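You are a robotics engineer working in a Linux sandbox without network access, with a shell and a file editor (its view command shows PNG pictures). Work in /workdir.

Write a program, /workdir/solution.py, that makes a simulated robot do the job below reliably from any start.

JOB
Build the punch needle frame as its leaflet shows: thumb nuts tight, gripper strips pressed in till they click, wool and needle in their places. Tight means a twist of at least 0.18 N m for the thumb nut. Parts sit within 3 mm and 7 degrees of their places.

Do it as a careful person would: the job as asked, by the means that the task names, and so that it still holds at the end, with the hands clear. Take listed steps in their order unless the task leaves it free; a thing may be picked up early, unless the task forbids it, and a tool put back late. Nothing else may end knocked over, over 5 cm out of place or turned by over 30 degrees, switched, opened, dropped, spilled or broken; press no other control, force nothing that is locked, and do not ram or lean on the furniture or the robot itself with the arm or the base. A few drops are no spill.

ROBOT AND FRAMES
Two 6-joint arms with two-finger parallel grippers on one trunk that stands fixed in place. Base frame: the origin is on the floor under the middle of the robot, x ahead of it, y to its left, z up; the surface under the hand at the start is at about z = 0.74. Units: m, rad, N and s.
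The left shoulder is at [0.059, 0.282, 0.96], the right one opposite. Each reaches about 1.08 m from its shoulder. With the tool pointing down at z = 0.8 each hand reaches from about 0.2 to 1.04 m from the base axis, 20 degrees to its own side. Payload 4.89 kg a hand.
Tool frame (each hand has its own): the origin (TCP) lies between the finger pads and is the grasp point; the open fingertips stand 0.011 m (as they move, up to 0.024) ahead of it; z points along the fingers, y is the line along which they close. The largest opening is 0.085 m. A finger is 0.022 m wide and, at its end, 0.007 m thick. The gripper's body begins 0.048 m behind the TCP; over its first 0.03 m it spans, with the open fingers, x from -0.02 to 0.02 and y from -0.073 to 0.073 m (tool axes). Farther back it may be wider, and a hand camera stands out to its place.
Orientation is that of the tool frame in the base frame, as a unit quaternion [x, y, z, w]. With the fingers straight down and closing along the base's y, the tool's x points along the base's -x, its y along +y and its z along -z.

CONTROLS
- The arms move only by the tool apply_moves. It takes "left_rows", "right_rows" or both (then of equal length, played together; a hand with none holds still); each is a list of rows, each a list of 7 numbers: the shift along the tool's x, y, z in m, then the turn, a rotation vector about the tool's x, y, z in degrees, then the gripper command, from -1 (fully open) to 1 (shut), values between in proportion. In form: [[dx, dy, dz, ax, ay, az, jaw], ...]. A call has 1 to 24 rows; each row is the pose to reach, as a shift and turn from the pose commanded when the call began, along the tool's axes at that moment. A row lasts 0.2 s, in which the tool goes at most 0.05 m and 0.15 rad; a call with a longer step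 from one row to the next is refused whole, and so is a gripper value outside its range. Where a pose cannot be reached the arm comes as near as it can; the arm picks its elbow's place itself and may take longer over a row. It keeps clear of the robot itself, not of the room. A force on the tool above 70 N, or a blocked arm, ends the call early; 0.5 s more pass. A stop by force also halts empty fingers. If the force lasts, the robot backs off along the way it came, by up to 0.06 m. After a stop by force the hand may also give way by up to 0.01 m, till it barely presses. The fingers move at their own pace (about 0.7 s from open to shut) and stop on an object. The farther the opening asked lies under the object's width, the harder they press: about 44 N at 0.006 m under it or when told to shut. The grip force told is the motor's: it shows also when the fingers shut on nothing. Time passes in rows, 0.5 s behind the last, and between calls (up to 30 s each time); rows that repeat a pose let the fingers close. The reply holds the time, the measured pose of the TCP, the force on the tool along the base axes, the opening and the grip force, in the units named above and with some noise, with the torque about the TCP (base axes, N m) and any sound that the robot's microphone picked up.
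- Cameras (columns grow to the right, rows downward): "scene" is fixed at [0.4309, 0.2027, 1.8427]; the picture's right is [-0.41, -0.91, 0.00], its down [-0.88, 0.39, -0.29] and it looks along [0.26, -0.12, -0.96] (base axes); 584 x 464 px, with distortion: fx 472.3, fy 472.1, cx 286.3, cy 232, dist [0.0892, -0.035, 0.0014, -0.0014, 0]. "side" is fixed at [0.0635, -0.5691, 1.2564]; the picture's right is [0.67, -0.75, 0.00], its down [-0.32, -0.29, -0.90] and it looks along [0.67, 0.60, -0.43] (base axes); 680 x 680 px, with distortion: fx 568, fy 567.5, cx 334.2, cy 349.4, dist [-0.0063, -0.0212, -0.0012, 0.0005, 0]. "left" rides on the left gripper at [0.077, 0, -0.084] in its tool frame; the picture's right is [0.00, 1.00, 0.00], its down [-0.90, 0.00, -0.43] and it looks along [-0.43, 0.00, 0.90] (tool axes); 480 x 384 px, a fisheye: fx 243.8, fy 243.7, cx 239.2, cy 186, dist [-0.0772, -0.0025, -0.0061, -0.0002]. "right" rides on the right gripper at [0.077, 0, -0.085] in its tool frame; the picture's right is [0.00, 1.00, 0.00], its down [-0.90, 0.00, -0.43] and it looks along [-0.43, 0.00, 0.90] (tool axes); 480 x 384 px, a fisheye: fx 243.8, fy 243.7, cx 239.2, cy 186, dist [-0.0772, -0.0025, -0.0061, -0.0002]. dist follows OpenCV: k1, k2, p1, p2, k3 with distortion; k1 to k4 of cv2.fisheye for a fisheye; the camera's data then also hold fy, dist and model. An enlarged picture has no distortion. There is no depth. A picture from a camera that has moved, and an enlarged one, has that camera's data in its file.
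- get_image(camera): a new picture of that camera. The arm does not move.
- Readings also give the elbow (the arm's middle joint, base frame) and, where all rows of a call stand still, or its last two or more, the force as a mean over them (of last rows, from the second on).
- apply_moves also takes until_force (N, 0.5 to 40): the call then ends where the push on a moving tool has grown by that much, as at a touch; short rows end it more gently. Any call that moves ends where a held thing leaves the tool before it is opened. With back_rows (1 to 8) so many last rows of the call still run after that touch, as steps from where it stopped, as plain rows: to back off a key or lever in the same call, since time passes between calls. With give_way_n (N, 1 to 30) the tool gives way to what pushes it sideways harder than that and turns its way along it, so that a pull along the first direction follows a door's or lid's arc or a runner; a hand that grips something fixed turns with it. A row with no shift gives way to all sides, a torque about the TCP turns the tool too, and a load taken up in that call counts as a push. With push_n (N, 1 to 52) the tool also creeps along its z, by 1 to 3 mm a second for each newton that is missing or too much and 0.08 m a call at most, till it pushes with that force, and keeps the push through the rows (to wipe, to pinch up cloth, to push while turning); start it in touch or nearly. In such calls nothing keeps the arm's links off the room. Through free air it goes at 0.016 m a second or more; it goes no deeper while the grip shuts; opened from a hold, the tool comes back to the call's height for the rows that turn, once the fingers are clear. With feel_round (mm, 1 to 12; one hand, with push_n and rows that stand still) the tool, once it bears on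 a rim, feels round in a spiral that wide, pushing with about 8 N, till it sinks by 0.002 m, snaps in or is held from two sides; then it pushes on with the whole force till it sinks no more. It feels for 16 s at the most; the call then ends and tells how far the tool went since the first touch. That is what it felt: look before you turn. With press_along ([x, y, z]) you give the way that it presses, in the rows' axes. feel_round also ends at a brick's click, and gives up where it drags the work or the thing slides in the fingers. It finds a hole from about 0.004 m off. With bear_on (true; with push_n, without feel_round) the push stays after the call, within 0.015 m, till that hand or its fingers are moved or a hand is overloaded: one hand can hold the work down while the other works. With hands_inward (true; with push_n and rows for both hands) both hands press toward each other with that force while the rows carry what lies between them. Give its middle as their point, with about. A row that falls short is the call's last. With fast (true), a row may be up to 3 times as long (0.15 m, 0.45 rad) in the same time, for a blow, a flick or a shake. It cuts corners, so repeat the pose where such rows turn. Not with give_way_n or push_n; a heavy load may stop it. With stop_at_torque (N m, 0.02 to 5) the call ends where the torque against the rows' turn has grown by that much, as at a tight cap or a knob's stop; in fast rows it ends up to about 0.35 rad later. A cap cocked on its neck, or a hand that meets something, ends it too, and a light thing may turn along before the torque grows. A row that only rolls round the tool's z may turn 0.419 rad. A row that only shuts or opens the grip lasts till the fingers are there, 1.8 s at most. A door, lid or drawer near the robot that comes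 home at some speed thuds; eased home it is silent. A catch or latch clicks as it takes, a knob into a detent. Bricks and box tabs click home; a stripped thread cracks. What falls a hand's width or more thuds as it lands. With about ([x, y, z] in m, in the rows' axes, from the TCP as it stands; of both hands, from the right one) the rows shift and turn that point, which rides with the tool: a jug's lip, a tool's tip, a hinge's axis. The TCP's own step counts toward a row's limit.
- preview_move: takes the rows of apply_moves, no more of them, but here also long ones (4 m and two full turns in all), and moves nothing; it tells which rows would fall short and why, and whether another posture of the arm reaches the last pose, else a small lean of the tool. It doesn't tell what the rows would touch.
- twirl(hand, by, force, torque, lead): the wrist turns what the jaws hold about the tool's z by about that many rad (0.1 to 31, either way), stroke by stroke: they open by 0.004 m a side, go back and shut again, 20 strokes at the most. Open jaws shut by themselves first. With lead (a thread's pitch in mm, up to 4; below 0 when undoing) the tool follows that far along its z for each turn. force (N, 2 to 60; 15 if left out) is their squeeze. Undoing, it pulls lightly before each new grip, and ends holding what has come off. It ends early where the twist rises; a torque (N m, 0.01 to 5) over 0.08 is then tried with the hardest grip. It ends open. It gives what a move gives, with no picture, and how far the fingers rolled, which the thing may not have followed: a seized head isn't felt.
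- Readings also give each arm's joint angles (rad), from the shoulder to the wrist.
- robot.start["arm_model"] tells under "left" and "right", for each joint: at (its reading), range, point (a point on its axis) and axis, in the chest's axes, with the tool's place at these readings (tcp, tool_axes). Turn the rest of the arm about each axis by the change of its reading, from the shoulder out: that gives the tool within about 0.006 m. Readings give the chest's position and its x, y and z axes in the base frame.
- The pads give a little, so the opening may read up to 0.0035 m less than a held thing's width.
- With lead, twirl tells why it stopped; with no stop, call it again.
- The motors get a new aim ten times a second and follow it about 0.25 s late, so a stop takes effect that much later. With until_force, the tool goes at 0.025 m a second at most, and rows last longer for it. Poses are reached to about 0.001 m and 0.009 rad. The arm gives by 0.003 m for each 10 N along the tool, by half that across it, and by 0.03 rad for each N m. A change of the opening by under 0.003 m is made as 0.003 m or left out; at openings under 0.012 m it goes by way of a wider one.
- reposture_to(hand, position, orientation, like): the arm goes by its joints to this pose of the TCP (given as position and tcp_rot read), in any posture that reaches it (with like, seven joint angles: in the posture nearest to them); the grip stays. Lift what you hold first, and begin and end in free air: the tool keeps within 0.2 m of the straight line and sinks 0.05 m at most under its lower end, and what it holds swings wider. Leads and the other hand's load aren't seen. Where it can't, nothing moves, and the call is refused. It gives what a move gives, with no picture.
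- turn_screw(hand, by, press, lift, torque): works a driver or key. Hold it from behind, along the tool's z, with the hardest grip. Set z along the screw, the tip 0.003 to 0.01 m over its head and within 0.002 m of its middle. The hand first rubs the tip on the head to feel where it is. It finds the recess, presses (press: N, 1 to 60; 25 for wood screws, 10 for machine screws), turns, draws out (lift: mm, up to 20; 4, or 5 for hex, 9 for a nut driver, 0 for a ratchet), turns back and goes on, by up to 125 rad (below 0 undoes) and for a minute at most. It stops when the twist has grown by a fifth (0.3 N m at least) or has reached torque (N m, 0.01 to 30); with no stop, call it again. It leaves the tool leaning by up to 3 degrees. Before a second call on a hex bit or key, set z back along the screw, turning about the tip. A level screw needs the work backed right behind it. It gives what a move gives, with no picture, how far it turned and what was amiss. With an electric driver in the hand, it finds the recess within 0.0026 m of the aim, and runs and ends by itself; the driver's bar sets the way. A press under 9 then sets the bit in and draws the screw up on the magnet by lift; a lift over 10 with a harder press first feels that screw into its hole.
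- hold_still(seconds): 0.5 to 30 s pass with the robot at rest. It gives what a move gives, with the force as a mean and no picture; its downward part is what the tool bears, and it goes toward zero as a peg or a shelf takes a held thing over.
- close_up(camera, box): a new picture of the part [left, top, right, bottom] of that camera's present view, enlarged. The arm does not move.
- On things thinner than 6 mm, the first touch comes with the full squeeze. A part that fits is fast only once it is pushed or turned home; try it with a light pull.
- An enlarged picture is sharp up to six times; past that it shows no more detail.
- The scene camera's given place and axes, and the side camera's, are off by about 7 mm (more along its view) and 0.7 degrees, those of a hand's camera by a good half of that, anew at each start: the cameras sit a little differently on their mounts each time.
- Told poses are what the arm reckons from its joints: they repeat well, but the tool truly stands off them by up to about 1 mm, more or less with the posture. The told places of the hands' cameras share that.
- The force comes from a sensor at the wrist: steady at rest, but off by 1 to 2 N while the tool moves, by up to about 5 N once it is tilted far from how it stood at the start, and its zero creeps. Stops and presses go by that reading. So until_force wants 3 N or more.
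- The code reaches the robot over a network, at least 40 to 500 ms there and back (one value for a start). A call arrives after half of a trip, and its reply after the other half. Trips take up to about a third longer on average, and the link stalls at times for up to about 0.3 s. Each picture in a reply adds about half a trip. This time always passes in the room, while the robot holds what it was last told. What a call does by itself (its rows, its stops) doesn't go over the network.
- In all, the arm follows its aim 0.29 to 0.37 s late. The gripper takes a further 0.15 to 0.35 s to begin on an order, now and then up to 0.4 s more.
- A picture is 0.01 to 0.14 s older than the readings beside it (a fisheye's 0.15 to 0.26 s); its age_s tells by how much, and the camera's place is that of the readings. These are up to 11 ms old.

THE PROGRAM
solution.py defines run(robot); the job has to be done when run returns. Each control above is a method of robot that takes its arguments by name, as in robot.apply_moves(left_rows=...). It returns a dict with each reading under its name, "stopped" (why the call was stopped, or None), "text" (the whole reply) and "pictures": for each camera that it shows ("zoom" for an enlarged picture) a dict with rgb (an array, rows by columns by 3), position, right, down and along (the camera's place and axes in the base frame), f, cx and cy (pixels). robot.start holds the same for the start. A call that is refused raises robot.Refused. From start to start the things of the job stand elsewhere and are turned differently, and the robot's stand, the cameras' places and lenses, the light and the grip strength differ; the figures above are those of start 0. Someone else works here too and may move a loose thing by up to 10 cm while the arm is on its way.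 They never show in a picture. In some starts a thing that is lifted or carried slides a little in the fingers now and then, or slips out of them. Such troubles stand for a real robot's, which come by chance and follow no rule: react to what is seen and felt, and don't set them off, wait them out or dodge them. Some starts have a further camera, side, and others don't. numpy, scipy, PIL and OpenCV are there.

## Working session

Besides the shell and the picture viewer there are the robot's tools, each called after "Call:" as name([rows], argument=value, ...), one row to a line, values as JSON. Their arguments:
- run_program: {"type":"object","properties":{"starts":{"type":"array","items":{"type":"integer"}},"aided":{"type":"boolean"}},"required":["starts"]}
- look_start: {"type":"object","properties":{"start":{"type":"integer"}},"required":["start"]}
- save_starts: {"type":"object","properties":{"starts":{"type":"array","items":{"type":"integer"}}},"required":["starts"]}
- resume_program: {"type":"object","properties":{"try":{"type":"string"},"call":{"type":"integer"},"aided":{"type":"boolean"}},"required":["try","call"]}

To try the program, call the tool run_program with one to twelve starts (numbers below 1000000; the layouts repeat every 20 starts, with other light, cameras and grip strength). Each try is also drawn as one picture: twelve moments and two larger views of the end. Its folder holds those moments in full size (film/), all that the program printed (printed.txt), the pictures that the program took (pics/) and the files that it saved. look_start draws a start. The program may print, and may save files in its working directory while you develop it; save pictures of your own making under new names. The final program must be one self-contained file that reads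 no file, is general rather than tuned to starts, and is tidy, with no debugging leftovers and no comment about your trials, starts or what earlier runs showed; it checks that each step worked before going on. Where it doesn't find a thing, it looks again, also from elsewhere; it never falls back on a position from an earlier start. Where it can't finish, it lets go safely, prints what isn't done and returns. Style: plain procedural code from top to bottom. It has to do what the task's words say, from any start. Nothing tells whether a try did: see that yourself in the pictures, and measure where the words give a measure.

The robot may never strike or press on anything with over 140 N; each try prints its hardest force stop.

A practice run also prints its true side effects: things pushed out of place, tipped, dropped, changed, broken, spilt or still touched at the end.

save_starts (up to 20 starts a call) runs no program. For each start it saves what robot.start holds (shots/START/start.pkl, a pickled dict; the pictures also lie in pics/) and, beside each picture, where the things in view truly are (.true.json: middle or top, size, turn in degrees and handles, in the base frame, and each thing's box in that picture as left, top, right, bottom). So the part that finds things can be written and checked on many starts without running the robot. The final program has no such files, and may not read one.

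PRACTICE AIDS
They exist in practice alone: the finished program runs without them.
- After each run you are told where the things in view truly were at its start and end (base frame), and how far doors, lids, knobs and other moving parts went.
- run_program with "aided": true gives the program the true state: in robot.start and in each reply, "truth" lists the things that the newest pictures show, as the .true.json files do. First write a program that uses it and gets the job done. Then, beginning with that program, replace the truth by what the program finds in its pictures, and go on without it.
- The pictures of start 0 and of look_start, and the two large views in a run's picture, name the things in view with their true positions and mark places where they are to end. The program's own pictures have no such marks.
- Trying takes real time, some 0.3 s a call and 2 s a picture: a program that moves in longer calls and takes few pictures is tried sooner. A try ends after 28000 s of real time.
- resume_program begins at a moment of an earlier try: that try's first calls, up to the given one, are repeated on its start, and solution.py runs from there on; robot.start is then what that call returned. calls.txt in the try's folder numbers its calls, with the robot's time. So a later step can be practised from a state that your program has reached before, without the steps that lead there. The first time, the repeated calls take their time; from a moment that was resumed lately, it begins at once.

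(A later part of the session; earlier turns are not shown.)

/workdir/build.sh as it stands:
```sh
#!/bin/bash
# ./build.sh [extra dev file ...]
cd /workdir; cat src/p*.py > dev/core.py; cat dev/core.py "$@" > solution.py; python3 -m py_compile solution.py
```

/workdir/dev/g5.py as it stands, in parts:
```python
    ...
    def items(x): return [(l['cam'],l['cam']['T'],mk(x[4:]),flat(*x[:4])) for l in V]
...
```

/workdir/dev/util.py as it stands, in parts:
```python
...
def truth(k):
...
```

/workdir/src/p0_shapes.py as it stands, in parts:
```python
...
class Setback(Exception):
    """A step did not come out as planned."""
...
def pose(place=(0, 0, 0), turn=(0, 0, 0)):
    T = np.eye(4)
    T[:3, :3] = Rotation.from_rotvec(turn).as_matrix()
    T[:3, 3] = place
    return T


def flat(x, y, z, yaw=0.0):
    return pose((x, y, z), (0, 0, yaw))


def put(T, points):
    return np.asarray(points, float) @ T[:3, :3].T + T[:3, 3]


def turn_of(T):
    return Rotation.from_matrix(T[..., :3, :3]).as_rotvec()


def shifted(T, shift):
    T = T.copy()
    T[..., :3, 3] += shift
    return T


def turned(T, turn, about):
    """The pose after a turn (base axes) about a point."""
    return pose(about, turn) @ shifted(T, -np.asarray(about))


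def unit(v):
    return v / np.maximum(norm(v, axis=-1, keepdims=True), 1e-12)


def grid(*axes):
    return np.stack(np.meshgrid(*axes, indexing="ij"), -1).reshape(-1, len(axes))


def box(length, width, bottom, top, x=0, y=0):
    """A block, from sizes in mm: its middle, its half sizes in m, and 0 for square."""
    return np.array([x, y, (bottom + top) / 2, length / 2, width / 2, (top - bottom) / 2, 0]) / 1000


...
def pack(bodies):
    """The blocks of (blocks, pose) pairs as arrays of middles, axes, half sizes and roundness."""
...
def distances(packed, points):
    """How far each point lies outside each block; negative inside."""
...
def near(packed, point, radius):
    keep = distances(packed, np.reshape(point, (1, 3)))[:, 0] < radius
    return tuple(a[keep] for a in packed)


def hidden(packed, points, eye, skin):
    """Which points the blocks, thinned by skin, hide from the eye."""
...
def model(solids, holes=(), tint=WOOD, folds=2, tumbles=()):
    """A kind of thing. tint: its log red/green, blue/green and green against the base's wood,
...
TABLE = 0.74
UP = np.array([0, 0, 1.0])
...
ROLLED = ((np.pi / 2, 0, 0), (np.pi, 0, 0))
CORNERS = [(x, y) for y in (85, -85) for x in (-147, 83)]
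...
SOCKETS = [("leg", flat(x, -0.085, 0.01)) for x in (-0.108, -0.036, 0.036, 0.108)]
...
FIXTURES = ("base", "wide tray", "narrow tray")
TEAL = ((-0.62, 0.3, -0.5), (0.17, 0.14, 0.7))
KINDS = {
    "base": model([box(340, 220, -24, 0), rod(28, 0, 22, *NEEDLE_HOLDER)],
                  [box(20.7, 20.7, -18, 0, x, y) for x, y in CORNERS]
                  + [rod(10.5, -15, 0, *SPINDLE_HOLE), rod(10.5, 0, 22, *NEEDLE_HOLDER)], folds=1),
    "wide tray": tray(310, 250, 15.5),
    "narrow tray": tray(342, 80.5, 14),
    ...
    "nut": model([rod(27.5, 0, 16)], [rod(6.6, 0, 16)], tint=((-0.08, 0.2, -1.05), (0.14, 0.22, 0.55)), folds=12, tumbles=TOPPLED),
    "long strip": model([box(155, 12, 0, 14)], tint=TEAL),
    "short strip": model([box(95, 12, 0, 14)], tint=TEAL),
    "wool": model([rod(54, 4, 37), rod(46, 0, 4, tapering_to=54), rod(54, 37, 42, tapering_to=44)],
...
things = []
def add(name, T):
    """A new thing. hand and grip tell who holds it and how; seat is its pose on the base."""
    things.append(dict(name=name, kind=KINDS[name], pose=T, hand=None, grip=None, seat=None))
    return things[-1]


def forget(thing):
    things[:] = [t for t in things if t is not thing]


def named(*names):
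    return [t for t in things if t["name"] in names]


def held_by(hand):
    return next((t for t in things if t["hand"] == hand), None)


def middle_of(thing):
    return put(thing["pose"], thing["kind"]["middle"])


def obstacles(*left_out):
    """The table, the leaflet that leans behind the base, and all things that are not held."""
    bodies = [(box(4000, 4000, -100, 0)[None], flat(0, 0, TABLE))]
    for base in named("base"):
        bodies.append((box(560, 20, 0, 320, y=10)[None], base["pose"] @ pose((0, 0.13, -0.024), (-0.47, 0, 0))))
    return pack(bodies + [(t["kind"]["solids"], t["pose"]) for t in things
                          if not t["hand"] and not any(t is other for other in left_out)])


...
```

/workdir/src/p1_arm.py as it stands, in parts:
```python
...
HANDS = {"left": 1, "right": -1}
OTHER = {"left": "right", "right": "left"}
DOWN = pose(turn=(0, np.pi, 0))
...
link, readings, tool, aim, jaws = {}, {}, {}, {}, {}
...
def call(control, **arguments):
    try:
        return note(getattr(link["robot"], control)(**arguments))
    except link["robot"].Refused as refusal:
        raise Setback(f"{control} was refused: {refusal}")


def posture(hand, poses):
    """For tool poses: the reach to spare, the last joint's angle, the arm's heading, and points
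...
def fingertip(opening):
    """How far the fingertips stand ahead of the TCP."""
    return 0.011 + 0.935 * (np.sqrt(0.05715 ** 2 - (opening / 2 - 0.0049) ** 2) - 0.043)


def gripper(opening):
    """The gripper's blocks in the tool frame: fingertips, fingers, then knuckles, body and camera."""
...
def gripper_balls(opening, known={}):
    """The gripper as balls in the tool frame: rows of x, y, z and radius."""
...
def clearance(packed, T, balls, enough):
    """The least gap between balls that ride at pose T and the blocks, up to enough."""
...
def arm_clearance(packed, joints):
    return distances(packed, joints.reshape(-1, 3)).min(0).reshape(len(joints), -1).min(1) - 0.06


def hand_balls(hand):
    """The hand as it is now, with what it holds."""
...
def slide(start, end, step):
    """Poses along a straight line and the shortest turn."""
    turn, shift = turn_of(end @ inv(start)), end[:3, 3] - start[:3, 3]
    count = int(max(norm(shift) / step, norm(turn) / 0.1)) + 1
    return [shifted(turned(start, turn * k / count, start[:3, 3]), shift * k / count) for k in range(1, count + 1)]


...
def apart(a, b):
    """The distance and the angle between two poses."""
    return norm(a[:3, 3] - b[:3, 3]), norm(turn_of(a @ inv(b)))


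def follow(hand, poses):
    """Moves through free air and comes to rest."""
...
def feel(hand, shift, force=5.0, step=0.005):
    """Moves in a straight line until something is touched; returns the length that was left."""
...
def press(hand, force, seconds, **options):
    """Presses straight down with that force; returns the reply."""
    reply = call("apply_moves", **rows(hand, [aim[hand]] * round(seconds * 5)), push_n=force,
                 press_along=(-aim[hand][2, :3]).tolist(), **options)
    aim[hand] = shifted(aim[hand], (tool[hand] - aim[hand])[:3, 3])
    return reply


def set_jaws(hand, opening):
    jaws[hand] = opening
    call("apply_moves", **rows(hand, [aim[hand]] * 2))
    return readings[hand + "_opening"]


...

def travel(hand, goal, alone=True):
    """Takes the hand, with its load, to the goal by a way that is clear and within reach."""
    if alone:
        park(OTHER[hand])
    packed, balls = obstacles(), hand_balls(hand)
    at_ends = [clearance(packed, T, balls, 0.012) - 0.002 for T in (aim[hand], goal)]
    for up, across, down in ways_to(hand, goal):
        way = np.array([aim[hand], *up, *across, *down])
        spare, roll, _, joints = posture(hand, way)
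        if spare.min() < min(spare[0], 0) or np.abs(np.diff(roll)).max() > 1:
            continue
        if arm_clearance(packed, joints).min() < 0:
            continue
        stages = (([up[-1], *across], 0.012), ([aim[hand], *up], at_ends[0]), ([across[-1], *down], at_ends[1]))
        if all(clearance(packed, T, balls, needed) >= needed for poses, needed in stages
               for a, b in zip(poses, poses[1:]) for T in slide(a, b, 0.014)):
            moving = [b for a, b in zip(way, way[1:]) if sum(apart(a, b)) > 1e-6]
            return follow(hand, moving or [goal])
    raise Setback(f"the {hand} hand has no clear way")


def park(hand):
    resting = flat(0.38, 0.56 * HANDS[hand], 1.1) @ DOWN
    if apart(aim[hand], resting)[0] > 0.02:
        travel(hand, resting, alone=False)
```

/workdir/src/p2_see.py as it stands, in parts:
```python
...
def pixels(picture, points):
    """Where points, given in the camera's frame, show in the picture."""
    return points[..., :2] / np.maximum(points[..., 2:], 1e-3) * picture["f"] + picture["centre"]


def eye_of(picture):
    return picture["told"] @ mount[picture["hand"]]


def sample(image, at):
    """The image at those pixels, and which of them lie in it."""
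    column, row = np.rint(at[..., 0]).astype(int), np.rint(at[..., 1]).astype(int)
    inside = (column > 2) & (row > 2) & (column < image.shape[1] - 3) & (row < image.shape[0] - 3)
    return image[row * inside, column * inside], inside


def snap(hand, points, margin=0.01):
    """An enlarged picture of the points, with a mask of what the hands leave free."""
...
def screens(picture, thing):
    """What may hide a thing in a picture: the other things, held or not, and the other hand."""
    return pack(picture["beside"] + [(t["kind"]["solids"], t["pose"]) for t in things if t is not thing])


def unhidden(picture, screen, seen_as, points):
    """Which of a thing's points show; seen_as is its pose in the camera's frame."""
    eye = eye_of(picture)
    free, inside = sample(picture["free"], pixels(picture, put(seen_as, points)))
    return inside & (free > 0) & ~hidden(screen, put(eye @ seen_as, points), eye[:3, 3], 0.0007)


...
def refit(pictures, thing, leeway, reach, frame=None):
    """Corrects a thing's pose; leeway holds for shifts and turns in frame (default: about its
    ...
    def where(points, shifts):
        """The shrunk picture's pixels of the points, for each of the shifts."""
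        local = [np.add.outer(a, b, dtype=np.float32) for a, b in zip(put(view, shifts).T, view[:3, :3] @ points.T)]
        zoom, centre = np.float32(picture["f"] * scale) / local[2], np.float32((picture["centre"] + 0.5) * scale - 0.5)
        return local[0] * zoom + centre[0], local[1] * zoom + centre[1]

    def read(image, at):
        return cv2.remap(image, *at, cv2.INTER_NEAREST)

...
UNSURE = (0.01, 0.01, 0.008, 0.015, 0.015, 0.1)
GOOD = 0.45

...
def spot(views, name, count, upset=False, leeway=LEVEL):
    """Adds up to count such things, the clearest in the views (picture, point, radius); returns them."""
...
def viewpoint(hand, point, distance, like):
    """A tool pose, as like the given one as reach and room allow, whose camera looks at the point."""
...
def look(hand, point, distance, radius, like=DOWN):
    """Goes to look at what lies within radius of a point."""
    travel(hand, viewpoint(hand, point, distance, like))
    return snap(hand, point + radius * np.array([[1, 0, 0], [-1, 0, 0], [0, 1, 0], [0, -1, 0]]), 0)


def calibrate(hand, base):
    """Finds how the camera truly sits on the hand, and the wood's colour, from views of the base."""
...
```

View /workdir/pics/a.png

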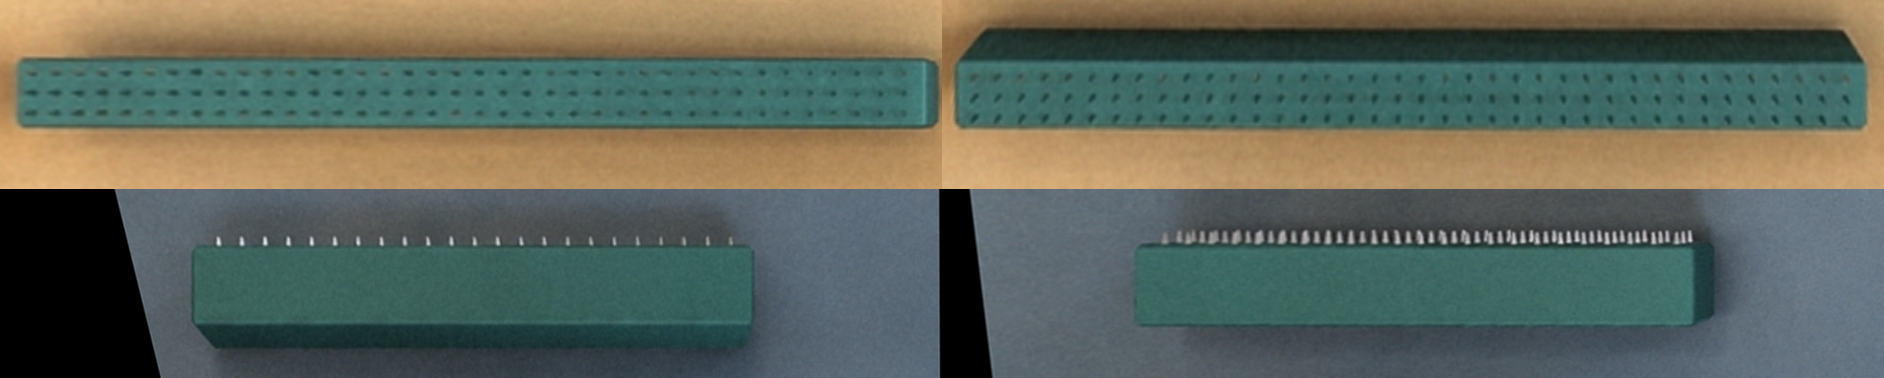

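```bash
cd /workdir; cat >> src/p2_see.py <<'E'
def find_pins(pictures, strip):
    """Rolls a strip's pose to the side on which the pictures show its rows of pins."""
    kind, T = strip["kind"], strip["pose"]
    along = np.arange(0.005 - kind["size"] / 2, kind["size"] / 2 - 0.005, 0.0005)
    rolls = [turned(T, T[:3, 0] * k * np.pi / 2, middle_of(strip)) for k in range(4)]
    ripples = []
    for roll in rolls:
        ripple = 0
        for picture, row in itertools.product(pictures, (-0.0035, 0, 0.0035)):
            seen_as, strongest = inv(eye_of(picture)) @ roll, 0
            for line in (grid(along, [row + aside], [height]) for aside in (-7e-4, 0, 7e-4) for height in (0.0145, 0.0153)):
                shows = unhidden(picture, screens(picture, strip), seen_as, line)
                shows &= ~hidden(kind["own"], line, inv(seen_as)[:3, 3], 0)
                if shows.sum() > 60:
                    grey = sample(picture["rgb"], pixels(picture, put(seen_as, line[shows])))[0].mean(1)
                    steps = np.clip(np.diff(grey), -60, 60)
                    strongest = max(strongest, abs((steps * np.exp(2j * np.pi * along[shows][1:] / 0.004)).mean()))
            ripple += strongest
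        ripples.append(ripple)
    strip["ripples"] = ripples
    if max(ripples) < 2:
        ripples = [-roll[2, 2] for roll in rolls]
    strip["pose"] = rolls[int(np.argmax(ripples))]


def nearer_hand(point):
    return "left" if point[1] > 0.05 else "right"


def picture_of(hand, thing, margin=0.02):
    return snap(hand, put(thing["pose"], thing["kind"]["hull"]), margin)


def examine(thing):
    """Measures a loose thing from two sides; forgets it if the pictures do not bear it out."""
    hand, T = nearer_hand(middle_of(thing)), thing["pose"]
    length = T[:3, 2 if thing["kind"]["folds"] > 2 else 0]
    yaw = np.arctan(length[1] / (length[0] + 1e-9)) if abs(length[2]) < 0.7 else 0
    pictures, score = [], 0
    for lean in ((0.4 * HANDS[hand], 0, 0), (0, 0, 0)):
        like = flat(0, 0, 0, yaw) @ DOWN @ pose(turn=lean)
        travel(hand, viewpoint(hand, middle_of(thing), 0.19 + 0.35 * thing["kind"]["size"], like))
        pictures.append(picture_of(hand, thing, 0.03))
    for reach in (0.004, 0.008):
        if score < SURE:
            thing["pose"] = T
            refit(pictures, thing, (0.005, 0.005, 0.005, 0.03, 0.03, 0.05), reach)
            if "strip" in thing["name"]:
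                find_pins(pictures, thing)
            score = refit(pictures, thing, (0.003, 0.003, 0.003, 0.03, 0.03, 0.03), 0.002)
    if score < GOOD:
        forget(thing)
        raise Setback(f"the {thing['name']} is not where it was seen")
    level(thing)


def level(thing):
    """Takes a thing that lies nearly flat to lie quite flat."""
    T = thing["pose"]
    axis = np.abs(T[2, :3]).argmax()
    lean = np.cross(T[:3, axis] * np.sign(T[2, axis]), UP)
    if norm(lean) < 0.05 and norm(lean) * thing["kind"]["size"] < 0.004:
        thing["pose"] = turned(T, lean, middle_of(thing))


def hunt(name, hint):
    """Searches the table for such a thing, near the hint first, and again from other sides."""
    centre = named("base")[0]["pose"][:3, 3]
    points = grid(centre[0] + np.array([-0.24, 0.02]), centre[1] + np.arange(-2, 3) * 0.27, [TABLE])
    points = [np.r_[hint[:2], TABLE], *points[np.argsort(norm(points - hint, axis=1))]]
    for yaw, point in itertools.product((0, 1.5), points):
        try:
            picture = look(nearer_hand(point), point, 0.36, 0.2, flat(0, 0, 0, yaw) @ DOWN)
        except Setback:
            continue
        for thing in spot([(picture, point, 0.19)], name, 1, upset=True):
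            try:
                examine(thing)
                return thing
            except Setback:
                forget(thing)
    return None


def find_base():
    """Finds the base and sets up both hand cameras on it."""
    for x, y, yaw in ((0.72, 0.1, 0), (0.62, -0.15, 0), (0.62, 0.35, 0), (0.72, 0.1, 1.5), (0.55, 0.1, -1.5)):
        point = np.array([x, y, TABLE])
        for base in spot([(look(nearer_hand(point), point, 0.5, 0.3, flat(0, 0, 0, yaw) @ DOWN), point, 0.2)],
                         "base", 1, leeway=UNSURE):
            base["pose"] = flat(*base["pose"][:2, 3], TABLE + 0.024, turn_of(base["pose"])[2])
            try:
                for hand in HANDS:
                    calibrate(hand, base)
                return base
            except Setback:
                forget(base)
    raise Setback("the base was not found")


def survey(base):
    """Finds the trays around the base and the parts in and near them."""
    views = []
    for hand, x, y in (("right", -0.06, -0.33), ("right", -0.2, 0), ("left", -0.05, 0.36)):
        point = np.r_[base["pose"][:2, 3] + [x, y], TABLE]
        views.append((look(hand, point, 0.45, 0.26), point))
    for (picture, point), name in zip(views, ("wide tray", "narrow tray", "wide tray")):
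        spot([(picture, point, 0.14)], name, 1)
    racks = []
    for holder, (picture, _), yaw in itertools.product(named("wide tray"), views[::2], (0, np.pi)):
        T = holder["pose"] @ flat(0, 0, 0, yaw)
        trials = [dict(kind=KINDS[name], pose=T @ socket) for name, socket in SOCKETS]
        racks.append((np.mean([refit([picture], trial, CLOSE, 0.002) for trial in trials]), T))
    if racks and max(score for score, _ in racks) > 0.3:
        T = max(racks, key=lambda pair: pair[0])[1]
        for name, socket in [("rack", np.eye(4))] + SOCKETS:
            add(name, T @ socket)
    for name, count in (("wool", 1), ("nut", 4), ("long strip", 2), ("short strip", 2), ("long rail", 2), ("short rail", 2)):
        spot([(picture, point, 0.3) for picture, point in views], name, count, upset="strip" in name)


E
python3 - <<'E'
s=open('/workdir/src/p2_see.py').read()
s=s.replace('GOOD = 0.45','CLOSE = (0.002, 0.002, 0.001, 0.002, 0.002, 0.02)\nGOOD, SURE = 0.45, 0.65')
open('/workdir/src/p2_see.py','w').write(s)
s=open('/workdir/src/p0_shapes.py').read()
s=s.replace('model([box(155, 12, 0, 14)], tint=TEAL)','model([box(155, 12, 0, 14)], tint=TEAL, tumbles=ROLLED[:1])').replace('model([box(95, 12, 0, 14)], tint=TEAL)','model([box(95, 12, 0, 14)], tint=TEAL, tumbles=ROLLED[:1])')
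s=s.replace('''def obstacles(*left_out):
    """The table, the leaflet that leans behind the base, and all things that are not held."""
    bodies = [(box(4000, 4000, -100, 0)[None], flat(0, 0, TABLE))]''','''def obstacles(left_out=None, more=()):
    """The table, the leaflet that leans behind the base, and the things that are not held."""
    bodies = [(box(4000, 4000, -100, 0)[None], flat(0, 0, TABLE)), *more]''')
s=s.replace('''for t in things
                          if not t["hand"] and not any(t is other for other in left_out)])''','''for t in things if not t["hand"] and t is not left_out])''')
open('/workdir/src/p0_shapes.py','w').write(s)
s=open('/workdir/src/p1_arm.py').read()
s=s.replace('''def travel(hand, goal, alone=True):
    """Takes the hand, with its load, to the goal by a way that is clear and within reach."""
    if alone:
        park(OTHER[hand])
    packed, balls = obstacles(), hand_balls(hand)
''','''def hand_bodies(hand):
    """The hand and what it holds, as blocks with their poses."""
    loads = [(t["kind"]["solids"], t["pose"]) for t in things if t["hand"] == hand]
    return [(gripper(readings[hand + "_opening"]), tool[hand])] + loads


def travel(hand, goal, alone=True):
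    """Takes the hand, with its load, to the goal by a way that is clear and within reach."""
    if alone:
        park(OTHER[hand])
    packed, balls = obstacles(more=hand_bodies(OTHER[hand])), hand_balls(hand)
''')
open('/workdir/src/p1_arm.py','w').write(s)
E
cat > src/p3_plan.py <<'E'
# ---------------------------------------------------------------- planning

# Where a part may be held: the point (mm), the axis across which the fingers close, the width there,
# and how far the fingertips may reach past the point.
RAIL_HOLDS = [((x, 0, 10), 1, 30, (7, 3, -1)) for x in (0, -35, 35, -65, 65)]
RAIL_HOLDS += [((x, 0, 10), 2, 20, (10, 4)) for x in (0, -35, 35)]
STRIP_HOLDS = [((x, 0, 7), axis, width, (4, 1, -2)) for x in (0, -16, 16, -32, 32) for axis, width in ((1, 12), (2, 14))]
HOLDS = {
    "leg": [((0, 0, z), 1, 26, (14, 8, 2)) for z in (80, 55, 32)],
    "spindle": [((0, 0, z), 1, 10, (12, 2, -2)) for z in (70, 45, 14)],
    "needle": [((0, 0, 100), 1, 20, (18,)), ((0, 0, 72), 1, 21, (8, 2)), ((0, 0, 42), 1, 20.5, (8, 2))],
    "wool": [((0, 0, 23), 1, 54, (12, 6))],
    "nut": [((0, 0, 8), 1, 27, (5, 2, -1))],
    "long rail": RAIL_HOLDS, "short rail": RAIL_HOLDS, "long strip": STRIP_HOLDS, "short strip": STRIP_HOLDS,
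}
# How deep each part goes onto or into its place.
DEPTHS = {"leg": 0.018, "spindle": 0.015, "needle": 0.033, "wool": 0.07, "nut": 0.014,
          "long rail": 0.034, "short rail": 0.024, "long strip": 0.008, "short strip": 0.008}


def grasps_of(name, known={}):
    """The tool poses in a part's frame that hold it, with their widths and what speaks against each."""
    if name not in known:
        kind, found = KINDS[name], []
        pad = grid(np.linspace(-0.01, 0.01, 6), [0], np.linspace(-0.029, -0.001, 15))
        for (point, axis, width, bites), tilt, flip in itertools.product(HOLDS[name], np.arange(24), (0, np.pi)):
            point, width = np.array(point) / 1000, width / 1000
            at = pose(point, ((axis - 1) * np.pi / 2, 0, 0)) @ DOWN @ pose(turn=(0, tilt * np.pi / 12, 0))
            for bite in bites:
                tips = at @ flat(0, 0, bite / 1000, flip)
                grasp = tips @ pose((0, 0, -fingertip(width)))
                cover = (distances(kind["own"], put(tips, pad)).min(0) < 0).mean()
                if cover > 0.06 and clearance(kind["own"], grasp, gripper_balls(width + 0.006), 0.002) >= 0.002:
                    lever = norm(np.cross(point - kind["middle"], UP))
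                    found.append((grasp, width, 0.6 * (1 - min(cover / 0.35, 1)) + 6 * lever + 2 * abs(point[2] - HOLDS[name][0][0][2] / 1000)))
        known[name] = [np.array(column) for column in zip(*found)]
    return known[name]


def twins(thing, T):
    """The poses in which the thing is the same as at T."""
    folds = thing["kind"]["folds"]
    return [T @ flat(0, 0, 0, 2 * np.pi * k / folds) for k in range(folds)]


def rate_grasps(hand, thing, T, lift, grasps=None):
    """For each grasp, with the thing at T or a twin of it: the least cost (inf if the hand cannot
    come there and rise by lift), with that twin and the opening to come and go with."""
    poses, widths, _ = grasps or grasps_of(thing["name"])
    costs, choices = np.full(len(poses), np.inf), [None] * len(poses)
    room = obstacles(thing)
    around, with_it = (near(packed, T[:3, 3], 0.3) for packed in (room, obstacles(thing, [(thing["kind"]["solids"], T)])))
    for twin in twins(thing, T):
        tools = twin @ poses
        spare, roll, _, joints = posture(hand, tools)
        spare = np.minimum(spare, posture(hand, shifted(tools, lift * UP))[0])
        lean = np.arccos(np.clip(-tools[:, 2, 2], -1, 1))
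        ease = lean + 0.04 * roll ** 2 + 25 * np.maximum(0.012 - spare, 0)
        for k in np.flatnonzero((spare > 0) & (lean < 1.1) & (ease < costs)):
            if arm_clearance(room, joints[k:k + 1])[0] < 0.01:
                continue
            shut = clearance(around, tools[k], gripper_balls(widths[k]), 0.003)
            for slack in (0.006, 0.003) if shut > 0.001 else ():
                balls, gap = gripper_balls(widths[k] + 2 * slack), shut
                for height in (0, 0.015, 0.04, 0.07):
                    if gap > 0.001:
                        gap = clearance(with_it, shifted(tools[k], min(height, lift) * UP), balls, gap)
                cost = ease[k] + 300 * (0.003 - gap) + 40 * (0.006 - slack)
                if gap > 0.001 and cost < costs[k]:
                    costs[k], choices[k] = cost, (twin, widths[k] + 2 * slack)
                if gap >= shut:
                    break
    return costs, choices


def meeting(giver, first, second):
    """A pose for a part in the air at which both hands can hold it with those grasps, or None."""
    between = unit(second[:3, 2] - first[:3, 2]) * HANDS[giver]
    onto_y = pose(turn=unit(np.cross(between, [0, 1, 1e-6])) * np.arccos(np.clip(between[1], -1, 1)))
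    centre, packed = named("base")[0]["pose"][:3, 3], obstacles()
    options = []
    for height, yaw, spin in itertools.product((0.9, 0.96, 1.02), (0, -0.4, 0.4), np.arange(18) * np.pi / 9):
        T = flat(0, 0, 0, yaw) @ pose(turn=(0, spin, 0)) @ onto_y
        T = shifted(T, [centre[0] - 0.16, 0.05, height] - put(T, (first + second)[:3, 3] / 2))
        options.append((abs(yaw) + 10 * height + (T @ first)[2, 2] + (T @ second)[2, 2], T))
    for _, T in sorted(options, key=lambda pair: pair[0]):
        for hand, grasp in ((giver, first), (OTHER[giver], second)):
            tools = np.array([T @ grasp, T @ grasp @ pose((0, 0, -0.07))])
            spare, _, _, joints = posture(hand, tools)
            if (spare.min() < 0.01 or tools[0, 2, 2] > 0.05 or arm_clearance(packed, joints).min() < 0.02
                    or clearance(packed, tools[0], gripper_balls(0.04), 0.02) < 0.02):
                break
        else:
            return T
    return None


def can_share(first, first_width, second, second_width):
    """Whether a second hand can come in, hold on and let the first one go."""
    if first[:3, 2] @ second[:3, 2] > 0.26:
        return False
    blocks = pack([(gripper(first_width + extra), first) for extra in (0, 0.012)])
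    return all(clearance(blocks, second @ pose((0, 0, -back)), gripper_balls(second_width + extra), 0.004) >= 0.004
               for back, extra in ((0, 0), (0, 0.012), (0.02, 0.012), (0.04, 0.012)))


def route(thing, goal, depth, passing=False, picks=None):
    """The cheapest way to take a thing to the goal, in one hand or passing it to the other; or None."""
    poses, widths, flaws = grasps_of(thing["name"])
    picks = picks or {hand: rate_grasps(hand, thing, thing["pose"], 0.05) for hand in HANDS}
    puts = {hand: rate_grasps(hand, thing, goal, depth + 0.025)[0] + flaws for hand in HANDS}
    options = []
    for hand, (costs, _) in picks.items():
        if passing:
            totals = (costs + flaws)[:, None] + puts[OTHER[hand]] + 1 + 1.5 * np.abs(poses[:, :3, 2] @ poses[:, :3, 2].T)
        else:
            totals = np.where(np.eye(len(costs)), costs + puts[hand], np.inf)
        options += [(totals[i, j], hand, i, j) for i, j in zip(*np.nonzero(totals < np.inf))]
    for cost, hand, i, j in sorted(options)[:4000]:
        if not passing or (can_share(poses[i], widths[i], poses[j], widths[j]) and meeting(hand, poses[i], poses[j]) is not None):
            twin, opening = picks[hand][1][i]
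            return dict(cost=cost, hand=hand, twin=twin, opening=opening, grasp=poses[i], width=widths[i],
                        second=(poses[j], widths[j]) if passing else None, goal=goal, depth=depth)
    return None


def resting_places(thing):
    """Poses, with their depths, where a thing can be put down for a while; mid-table ones first."""
    kind, base, packed = thing["kind"], named("base")[0], obstacles(thing)
    if thing["name"] == "leg":
        for x, y in CORNERS:
            T = base["pose"] @ flat(x / 1000, y / 1000, -0.018)
            if not any(norm((leg["pose"] - T)[:2, 3]) < 0.02 for leg in named("leg")):
                yield T, DEPTHS["leg"]
    rest = kind["rests"][kind["size"] > 0.06 and kind["folds"] > 2]
    places = []
    for holder in named(*FIXTURES):
        slab = holder["kind"]["solids"][0]
        for x, y, yaw in grid(*[np.arange(-3, 4) * half / 3.5 for half in slab[3:5]], (0, np.pi / 2)):
            T = holder["pose"] @ flat(x, y, slab[2] + slab[5], yaw) @ rest
            if (np.abs(put(inv(holder["pose"]) @ T, kind["hull"])[:, :2]) < slab[3:5] - 0.014).all():
                places.append(T)
    balls = np.c_[kind["hull"], 0 * kind["hull"][:, 0]]
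    for T in sorted(places, key=lambda T: norm(T[:2, 3] - [0.55, 0.03])):
        if clearance(packed, shifted(T, 0.02 * UP), balls, 0.018) >= 0.018 and all(
                clearance(pack([(t["kind"]["solids"], t["pose"])]), T, balls, 0.018) >= 0.018
                for t in things if t is not thing and t["name"] not in FIXTURES):
            yield T, 0.0


def plan(thing, goal):
    """The next carry that gets a thing to the goal: straight there, by way of a resting place
    that both hands reach, or from hand to hand. None if there is no way."""
    picks = {hand: rate_grasps(hand, thing, thing["pose"], 0.05) for hand in HANDS}
    if all(costs.min() == np.inf for costs, _ in picks.values()):
        return None
    depth = DEPTHS[thing["name"]]
    ways = [route(thing, goal, depth, picks=picks)]
    for passing in (False, True):
        if passing and not any(ways):
            ways.append(route(thing, goal, depth, True, picks))
        for place, place_depth in itertools.islice(resting_places(thing), 4):
            if any(way and way["cost"] < 1.6 for way in ways) or (passing and any(ways)):
                break
            first = route(thing, place, place_depth, passing, picks)
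            before, thing["pose"] = thing["pose"], place
            then = first and route(thing, goal, depth)
            thing["pose"] = before
            if then:
                ways.append(dict(first, cost=first["cost"] + then["cost"] + 0.6))
    return min(filter(None, ways), key=lambda way: way["cost"], default=None)


E
cat > src/p4_job.py <<'E'
# ---------------------------------------------------------------- handling

def close_on(hand, thing, grasp, width):
    """Shuts the fingers on a thing and checks that they hold it."""
    squeeze = 0.003 if thing["name"] == "wool" else 0.007
    opening = set_jaws(hand, width - squeeze)
    if not width - 0.0055 < opening < width + 0.004 or readings[hand + "_grip_force"] < 3:
        set_jaws(hand, width + 0.012)
        raise Setback(f"the fingers missed the {thing['name']}")
    thing.update(hand=hand, grip=inv(grasp), width=width, seat=None)


def check_grip(hand, thing):
    """Measures how a thing sits in the hand, which it may have slid in."""
    if readings[hand + "_opening"] < thing["width"] - 0.0055:
        raise Setback(f"the {thing['name']} has slipped out")
    pads = tool[hand] @ pose((0, 0, 0.012))
    hull = put(thing["pose"], thing["kind"]["hull"])
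    picture = snap(hand, hull[norm(hull - pads[:3, 3], axis=1) < 0.11], 0.012)
    before, trials = thing["pose"], []
    for x, z, turn in sorted(grid((0, -1, 1), (0, -1, 1, 2), (0, -1, 1)).tolist(), key=norm):
        thing["pose"] = pads @ pose((0.007 * x, 0, 0.006 * z), (0, 0.15 * turn, 0)) @ inv(pads) @ before
        score = refit([picture], thing, (0.003, 0.001, 0.001, 0.004, 0.02, 0.01), 0.003, pads)
        trials.append((score - 0.03 * norm([x, z, turn]), thing["pose"]))
        if trials[0][0] > SURE:
            break
    score, thing["pose"] = max(trials, key=lambda pair: pair[0])
    if score < 0.35:
        thing["pose"] = before
        raise Setback(f"the {thing['name']} does not show in the hand")
    thing["grip"] = inv(tool[hand]) @ thing["pose"]


def pick(thing, way):
    """Takes a last look, comes down over the thing by feel, grips and lifts it."""
    hand, grasp = way["hand"], way["grasp"]
    thing["pose"] = thing["origin"] = way["twin"]
    set_jaws(hand, way["opening"])
    travel(hand, viewpoint(hand, middle_of(thing), 0.19 + 0.3 * thing["kind"]["size"], thing["pose"] @ grasp))
    if refit([picture_of(hand, thing)], thing, (0.003, 0.003, 0.0007, 0.002, 0.002, 0.02 * (thing["kind"]["folds"] < 5) + 1e-4), 0.003) < GOOD:
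        forget(thing)
        raise Setback(f"the {thing['name']} has been moved")
    target = thing["pose"] @ grasp
    travel(hand, shifted(target, 0.045 * UP))
    trim(hand, shifted(target, 0.045 * UP))
    if feel(hand, -0.045 * UP) > 0.002:
        raise Setback(f"the fingers met something on their way to the {thing['name']}")
    close_on(hand, thing, grasp, way["width"])
    follow(hand, slide(aim[hand], shifted(aim[hand], 0.05 * UP), 0.008))
    check_grip(hand, thing)


def trim(hand, target, about=None):
    """Takes out what the arm has missed of a target pose, caring most for the point about."""
    about = target[:3, 3] if about is None else about
    for turning in (True, False):
        turn = turn_of(target @ inv(tool[hand]))
        turn *= turning and norm(turn) > 0.004
        missed = about - put(tool[hand] @ inv(target), about)
        if norm(missed) > 0.0002 or turn.any():
            follow(hand, [shifted(turned(aim[hand], turn, about), missed)])


def let_go(hand, opening, away):
    thing = held_by(hand)
    if thing:
        thing["hand"] = None
    set_jaws(hand, opening)
    follow(hand, slide(aim[hand], shifted(aim[hand], away), 0.012))


def pass_over(giver, thing, grasp, width):
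    """Passes a thing to the other hand, which takes it with that grasp."""
    taker, first, first_width = OTHER[giver], inv(thing["grip"]), thing["width"]
    T = meeting(giver, first, grasp)
    if T is None:
        raise Setback("the hands cannot meet")
    travel(giver, T @ first)
    check_grip(giver, thing)
    set_jaws(taker, width + 0.012)
    target = thing["pose"] @ grasp
    travel(taker, target @ pose((0, 0, -0.06)), alone=False)
    trim(taker, target @ pose((0, 0, -0.06)))
    try:
        if feel(taker, 0.06 * target[:3, 2]) > 0.002:
            raise Setback("the hands met too early")
        close_on(taker, thing, grasp, width)
    except Setback:
        follow(taker, slide(aim[taker], aim[taker] @ pose((0, 0, -0.06)), 0.012))
        raise
    let_go(giver, first_width + 0.012, -0.06 * aim[giver][:3, 2])
    park(giver)
    check_grip(taker, thing)


def move_base(base, T):
    """Takes the base to be at T, with all that sits on it."""
    base["pose"] = T
    for thing in things:
        if thing["seat"] is not None:
            thing["pose"] = T @ thing["seat"]


def check_base(hand, picture):
    """Measures the base anew; if it is not where it was, looks for it from farther off."""
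    base = named("base")[0]
    before = base["pose"]
    if refit([picture], base, (0.002, 0.002, 0.001, 0.001, 0.001, 0.01), 0.003) > GOOD:
        return move_base(base, base["pose"])
    base["pose"], others = before, things[:]
    picture = look(hand, before[:3, 3], 0.45, 0.28)
    things[:] = [t for t in things if t is not base and t["seat"] is None]
    seen = spot([(picture, before[:3, 3], 0.13)], "base", 1)
    things[:] = others
    if seen:
        move_base(base, seen[0]["pose"])
    raise Setback("the base has moved")


HOSTS = {"long rail": ["leg"], "short rail": ["leg"], "nut": ["leg"], "wool": ["spindle"],
         "long strip": ["long rail"], "short strip": ["short rail"]}
ANCHORS = {"leg": [(0, 0, 0.126)], "spindle": [(0, 0, 0.085)],
           "long rail": [(-0.07, 0, 0.02), (0.07, 0, 0.02)], "short rail": [(-0.04, 0, 0.02), (0.04, 0, 0.02)]}


def hosts_of(name, ideal):
    """The mounted parts that a part at this place of the base goes onto."""
    return [t for t in named(*HOSTS.get(name, ())) if t["seat"] is not None
            and (np.abs((inv(ideal) @ t["ideal"])[:2, 3]) < [KINDS[name]["size"] / 2, 0.015]).all()]


def goal_of(name, ideal):
    """Where a part belongs: its place on the base, following the parts that it goes onto."""
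    hosts = hosts_of(name, ideal)
    if hosts:
        planned, found = (np.vstack([put(t[key], ANCHORS[t["name"]]) for t in hosts]) for key in ("ideal", "seat"))
        (ax, ay, _), (bx, by, _) = planned[-1] - planned[0], found[-1] - found[0]
        turn = np.arctan2(ax * by - ay * bx, ax * bx + ay * by) * UP
        ideal = shifted(turned(ideal, turn, planned.mean(0)), (found - planned).mean(0) * [1, 1, 0])
    return named("base")[0]["pose"] @ ideal


def take_aim(hand, thing, ideal):
    """From above a place on the base: measures the base, the parts there and the held thing."""
    base = named("base")[0]
    around = put(base["pose"] @ ideal, grid((-0.1, 0.1), (-0.1, 0.1), [0]))
    picture = snap(hand, around, 0)
    check_base(hand, picture)
    for host in hosts_of(thing["name"], ideal):
        before = host["pose"]
        if refit([picture], host, (0.0005, 0.0005, 0.0003, 0.002, 0.002, 0.005), 0.0015) > GOOD:
            host["seat"] = inv(base["pose"]) @ host["pose"]
        else:
            host["pose"] = before
    check_grip(hand, thing)
    return goal_of(thing["name"], ideal)


def lower(hand, thing, goal, depth):
    """Lowers a held thing into or onto the goal by feel; returns the opening to let go with."""
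    base = named("base")[0]
    actual = ([inv(thing["grip"])], [thing["width"]], None)
    costs, choices = rate_grasps(hand, thing, goal, depth + 0.02, [np.array(column) for column in actual])
    if costs[0] == np.inf:
        raise Setback(f"the {thing['name']} cannot be put there as it is held")
    goal, opening = choices[0]
    on_base = depth > 0 and norm((goal - base["pose"])[:2, 3]) < 0.21
    ideal = inv(base["pose"]) @ goal
    if on_base and thing.get("ideal") is not None:
        ideal = min(twins(thing, thing["ideal"]), key=lambda T: apart(T, ideal)[1])
    for attempt in range(4):
        travel(hand, shifted(goal, (depth + 0.02) * UP) @ inv(thing["grip"]))
        if on_base:
            goal = take_aim(hand, thing, ideal)
        entry = shifted(goal, (depth + 0.004) * UP) @ inv(thing["grip"])
        follow(hand, slide(aim[hand], entry, 0.008))
        trim(hand, entry, goal[:3, 3])
        feel(hand, -(depth + 0.008) * UP)
        short = (thing["pose"] - goal)[2, 3]
        print("   lower", thing["name"], "short", round(short * 1000, 1))
        if short < 0.0025 or "strip" in thing["name"] and short < depth - 0.002 or thing["name"] == "nut":
            return opening
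        press(hand, 15, 1, feel_round=3)
        short = (thing["pose"] - goal)[2, 3]
        print("   felt round", round(short * 1000, 1))
        if short < 0.0025:
            return opening
        follow(hand, slide(aim[hand], shifted(aim[hand], (depth + 0.02 - short) * UP), 0.008))
    raise Setback(f"the {thing['name']} does not go in")


def misplacement(thing, ideal):
    """How far a thing is from its place on the base: metres and radians."""
    place = named("base")[0]["pose"] @ ideal
    askew = min(apart(thing["pose"], twin)[1] for twin in twins(thing, place))
    if thing["kind"]["folds"] > 4:
        askew = np.arccos(np.clip(thing["pose"][2, 2], -1, 1))
    return norm(middle_of(thing) - put(place, thing["kind"]["middle"])), askew


def confirm(hand, thing, ideal):
    """Looks whether a part that was let go sits in its place, and if so counts it as mounted."""
    base = named("base")[0]
    travel(hand, viewpoint(hand, middle_of(thing), 0.2 + 0.3 * thing["kind"]["size"], aim[hand]))
    picture = picture_of(hand, thing, 0.07)
    check_base(hand, picture)
    score = refit([picture], thing, (0.002, 0.002, 0.0007, 0.01, 0.01, 0.02), 0.003)
    off, askew = misplacement(thing, ideal)
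    print("   confirm", round(float(score), 2), round(off * 1000, 1), round(np.degrees(askew), 1))
    if score < GOOD or off > 0.0028 or askew > 0.1:
        raise Setback(f"the {thing['name']} does not sit in its place")
    thing["seat"] = inv(base["pose"]) @ thing["pose"]
    thing["ideal"] = min(twins(thing, ideal), key=lambda T: apart(T, thing["seat"])[1])


def carry(thing, way):
    """Carries a thing as planned and lowers it; returns the hand and the opening to let go with."""
    pick(thing, way)
    if way["second"]:
        pass_over(way["hand"], thing, *way["second"])
    hand = thing["hand"]
    return hand, lower(hand, thing, way["goal"], way["depth"])


STEPS = [("spindle", [flat(0.135, 0.06, -0.015)]),
         ("leg", [flat(x, y, -0.018) for x in (-0.147, 0.083) for y in (0.085, -0.085)]),
         ("long rail", [flat(-0.032, y, 0.074) for y in (0.085, -0.085)]),
         ("short rail", [flat(x, 0, 0.074, np.pi / 2) for x in (0.083, -0.147)]),
         ("nut", [flat(x, y, 0.094) for x in (-0.147, 0.083) for y in (0.085, -0.085)]),
         ("long strip", [flat(-0.032, y, 0.086) for y in (0.085, -0.085)]),
         ("short strip", [flat(x, 0, 0.086, np.pi / 2) for x in (-0.147, 0.083)]),
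         ("wool", [flat(0.135, 0.06, 0)]),
         ("needle", [flat(0.135, -0.06, -0.011)])]


def mount_part(name, ideal):
    """Brings one such part to its place on the base."""
    thing = None
    for attempt in range(4):
        loose = [t for t in named(name) if t["seat"] is None] or [hunt(name, np.array([0.6, 0, TABLE]))]
        thing = thing or min(loose, key=lambda t: norm(middle_of(t)[:2] - goal_of(name, ideal)[:2, 3]))
        examine(thing)
        goal = goal_of(name, ideal)
        way = plan(thing, goal)
        if way is None:
            raise Setback(f"there is no way to take the {name}")
        thing["ideal"] = ideal if way["goal"] is goal else None
        hand, opening = carry(thing, way)
        if way["goal"] is goal and name == "nut":
            tighten(hand, thing)
        let_go(hand, opening, 0.04 * UP)
        if way["goal"] is goal:
            if "strip" in name:
                click_in(hand, thing)
            return confirm(hand, thing, ideal)


def tighten(hand, nut):
    call("twirl", hand=hand, by=12, force=15, torque=0.25, lead=1.0)
    aim[hand] = tool[hand]


def click_in(hand, strip):
    pass


E
./build.sh; cd dev; cat > t9.py <<'E'
from util import *
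t0=time.time()
for n in HOLDS: print(n,len(grasps_of(n)[0]),end='; ')
print(time.time()-t0)
def desc(w):
    if not w: return 'NONE'
    T=w['twin']@w['grasp']; return '%s%s%s %.1f t%d'%(w['hand'][0],'P' if w['second'] else '','' if w['goal'] is goal else 'R',w['cost'],np.degrees(np.arccos(-T[2,2].clip(-1,1)))+.5)
for k in map(int,sys.argv[1:]):
    things.clear(); TR=truth(k); t0=time.time()
    for n,T in TR: add(n,T)
    base=named('base')[0]; legs=sorted([t['pose'][:3,3] for t in named('leg')],key=lambda p:p[0]); out=[]
    if len(legs)==4:
        d=legs[-1]-legs[0]; T=flat(*np.mean(legs,0)[:2],TABLE,np.arctan2(d[1],d[0]))@flat(0,.085,0); add('wide tray',T); add('rack',T)
        for i,n in enumerate(['long strip']*2+['short strip']*2): add(n,T@flat(-.04,.09-.042*i,.006))
    add('narrow tray',base['pose']@flat(0,-.18,-.024))
    for n,seats in STEPS:
        for ideal in seats:
            L=[t for t in named(n) if t['seat'] is None]; goal=goal_of(n,ideal)
            if not L: out.append(n+' missing'); continue
            t=min(L,key=lambda t:norm(middle_of(t)[:2]-goal[:2,3])); w=plan(t,goal); s=desc(w)
            if w and w['goal'] is not goal: t['pose']=w['goal']; s+='>'+desc(plan(t,goal))
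            out.append(n[:7]+' '+s); t.update(pose=goal,seat=ideal,ideal=ideal)
    print(k,'%.0fs'%(time.time()-t0),' | '.join(out))
E
(python3 t9.py 14 7 & python3 t9.py 0 16; wait)
```

```text
leg 400; spindle 432; needle 230; wool 96; nut 144; long rail 636; short rail 752; long strip 1280; short strip 1440; 1.7516136169433594
leg 400; spindle 432; needle 230; wool 96; nut 144; long rail 636; short rail 752; long strip 1280; short strip 1440; 1.4690113067626953Traceback (most recent call last):
  File "/workdir/dev/t9.py", line 20, in <module>
    t=min(L,key=lambda t:norm(middle_of(t)[:2]-goal[:2,3])); w=plan(t,goal); s=desc(w)
                                                               ~~~~^^^^^^^^
  File "/workdir/dev/core.py", line 1078, in plan
    for place, place_depth in itertools.islice(resting_places(thing), 4):
                              ~~~~~~~~~~~~~~~~^^^^^^^^^^^^^^^^^^^^^^^^^^
  File "/workdir/dev/core.py", line 1051, in resting_places
    rest = kind["rests"][kind["size"] > 0.06 and kind["folds"] > 2]
           ~~~~~~~~~~~~~^^^^^^^^^^^^^^^^^^^^^^^^^^^^^^^^^^^^^^^^^^^
TypeError: list indices must be integers or slices, not numpy.bool
Traceback (most recent call last):
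  File "/workdir/dev/t9.py", line 20, in <module>
    t=min(L,key=lambda t:norm(middle_of(t)[:2]-goal[:2,3])); w=plan(t,goal); s=desc(w)
                                                               ~~~~^^^^^^^^
  File "/workdir/dev/core.py", line 1078, in plan
    for place, place_depth in itertools.islice(resting_places(thing), 4):
                              ~~~~~~~~~~~~~~~~^^^^^^^^^^^^^^^^^^^^^^^^^^
  File "/workdir/dev/core.py", line 1051, in resting_places
    rest = kind["rests"][kind["size"] > 0.06 and kind["folds"] > 2]
           ~~~~~~~~~~~~~^^^^^^^^^^^^^^^^^^^^^^^^^^^^^^^^^^^^^^^^^^^
TypeError: list indices must be integers or slices, not numpy.bool
```

```bash
cd /workdir; sed -i 's/rest = kind\["rests"\]\[kind\["size"\] > 0.06 and kind\["folds"\] > 2\]/rest = kind["rests"][1 if thing["name"] in ("leg", "spindle", "needle") else 0]/' src/p3_plan.py; ./build.sh; cd dev; (python3 t9.py 14 7 & python3 t9.py 0 16; wait) | grep -v '^leg'
```

```text
0 23s spindle r 0.1 t0 | leg rR 0.8 t0>l 0.0 t0 | leg r 0.1 t0 | leg r 0.5 t15 | leg r 0.0 t0 | long ra l 0.3 t0 | long ra l 0.1 t0 | short r l 0.0 t0 | short r l 0.0 t0 | nut l 0.5 t0 | nut l 0.7 t15 | nut l 0.7 t15 | nut r 0.5 t0 | long st l 1.1 t0 | long st r 1.0 t0 | short s l 1.1 t0 | short s r 1.0 t0 | wool r 0.1 t0 | needle r 0.0 t0
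16 28s spindle l 0.1 t0 | leg l 0.6 t15 | leg l 0.0 t0 | leg r 0.0 t0 | leg r 0.0 t0 | long ra l 0.1 t0 | long ra l 0.1 t0 | short r l 0.0 t0 | short r l 0.0 t0 | nut l 0.0 t0 | nut l 0.0 t0 | nut l 0.2 t0 | nut l 0.0 t0 | long st l 1.1 t0 | long st r 1.0 t0 | short s l 1.0 t0 | short s r 1.0 t0 | wool l 0.1 t0 | needle l 0.0 t0
14 42s spindle r 0.5 t15 | leg rR 0.7 t0>l 0.0 t0 | leg rR 0.6 t0>l 0.0 t0 | leg l 1.1 t30 | leg r 0.0 t0 | long ra l 0.8 t0 | long ra l 0.1 t0 | short r l 0.0 t0 | short r l 0.0 t0 | nut l 0.1 t0 | nut l 0.0 t0 | nut l 0.6 t15 | nut r 0.0 t0 | long st NONE | long st l 1.1 t0 | short s l 1.0 t0 | short s l 1.4 t0 | wool r 1.1 t30 | needle r 0.0 t0
7 23s spindle l 0.1 t0 | leg r 0.7 t15 | leg r 0.0 t0 | leg r 0.0 t0 | leg r 0.0 t0 | long ra l 0.1 t0 | long ra l 0.1 t0 | short r l 0.0 t0 | short r l 0.0 t0 | nut l 0.7 t15 | nut l 0.7 t15 | nut r 0.1 t0 | nut l 0.0 t0 | long st r 1.0 t0 | long st r 1.0 t0 | short s l 1.0 t0 | short s r 1.0 t0 | wool l 0.1 t0 | needle r 0.0 t0
```

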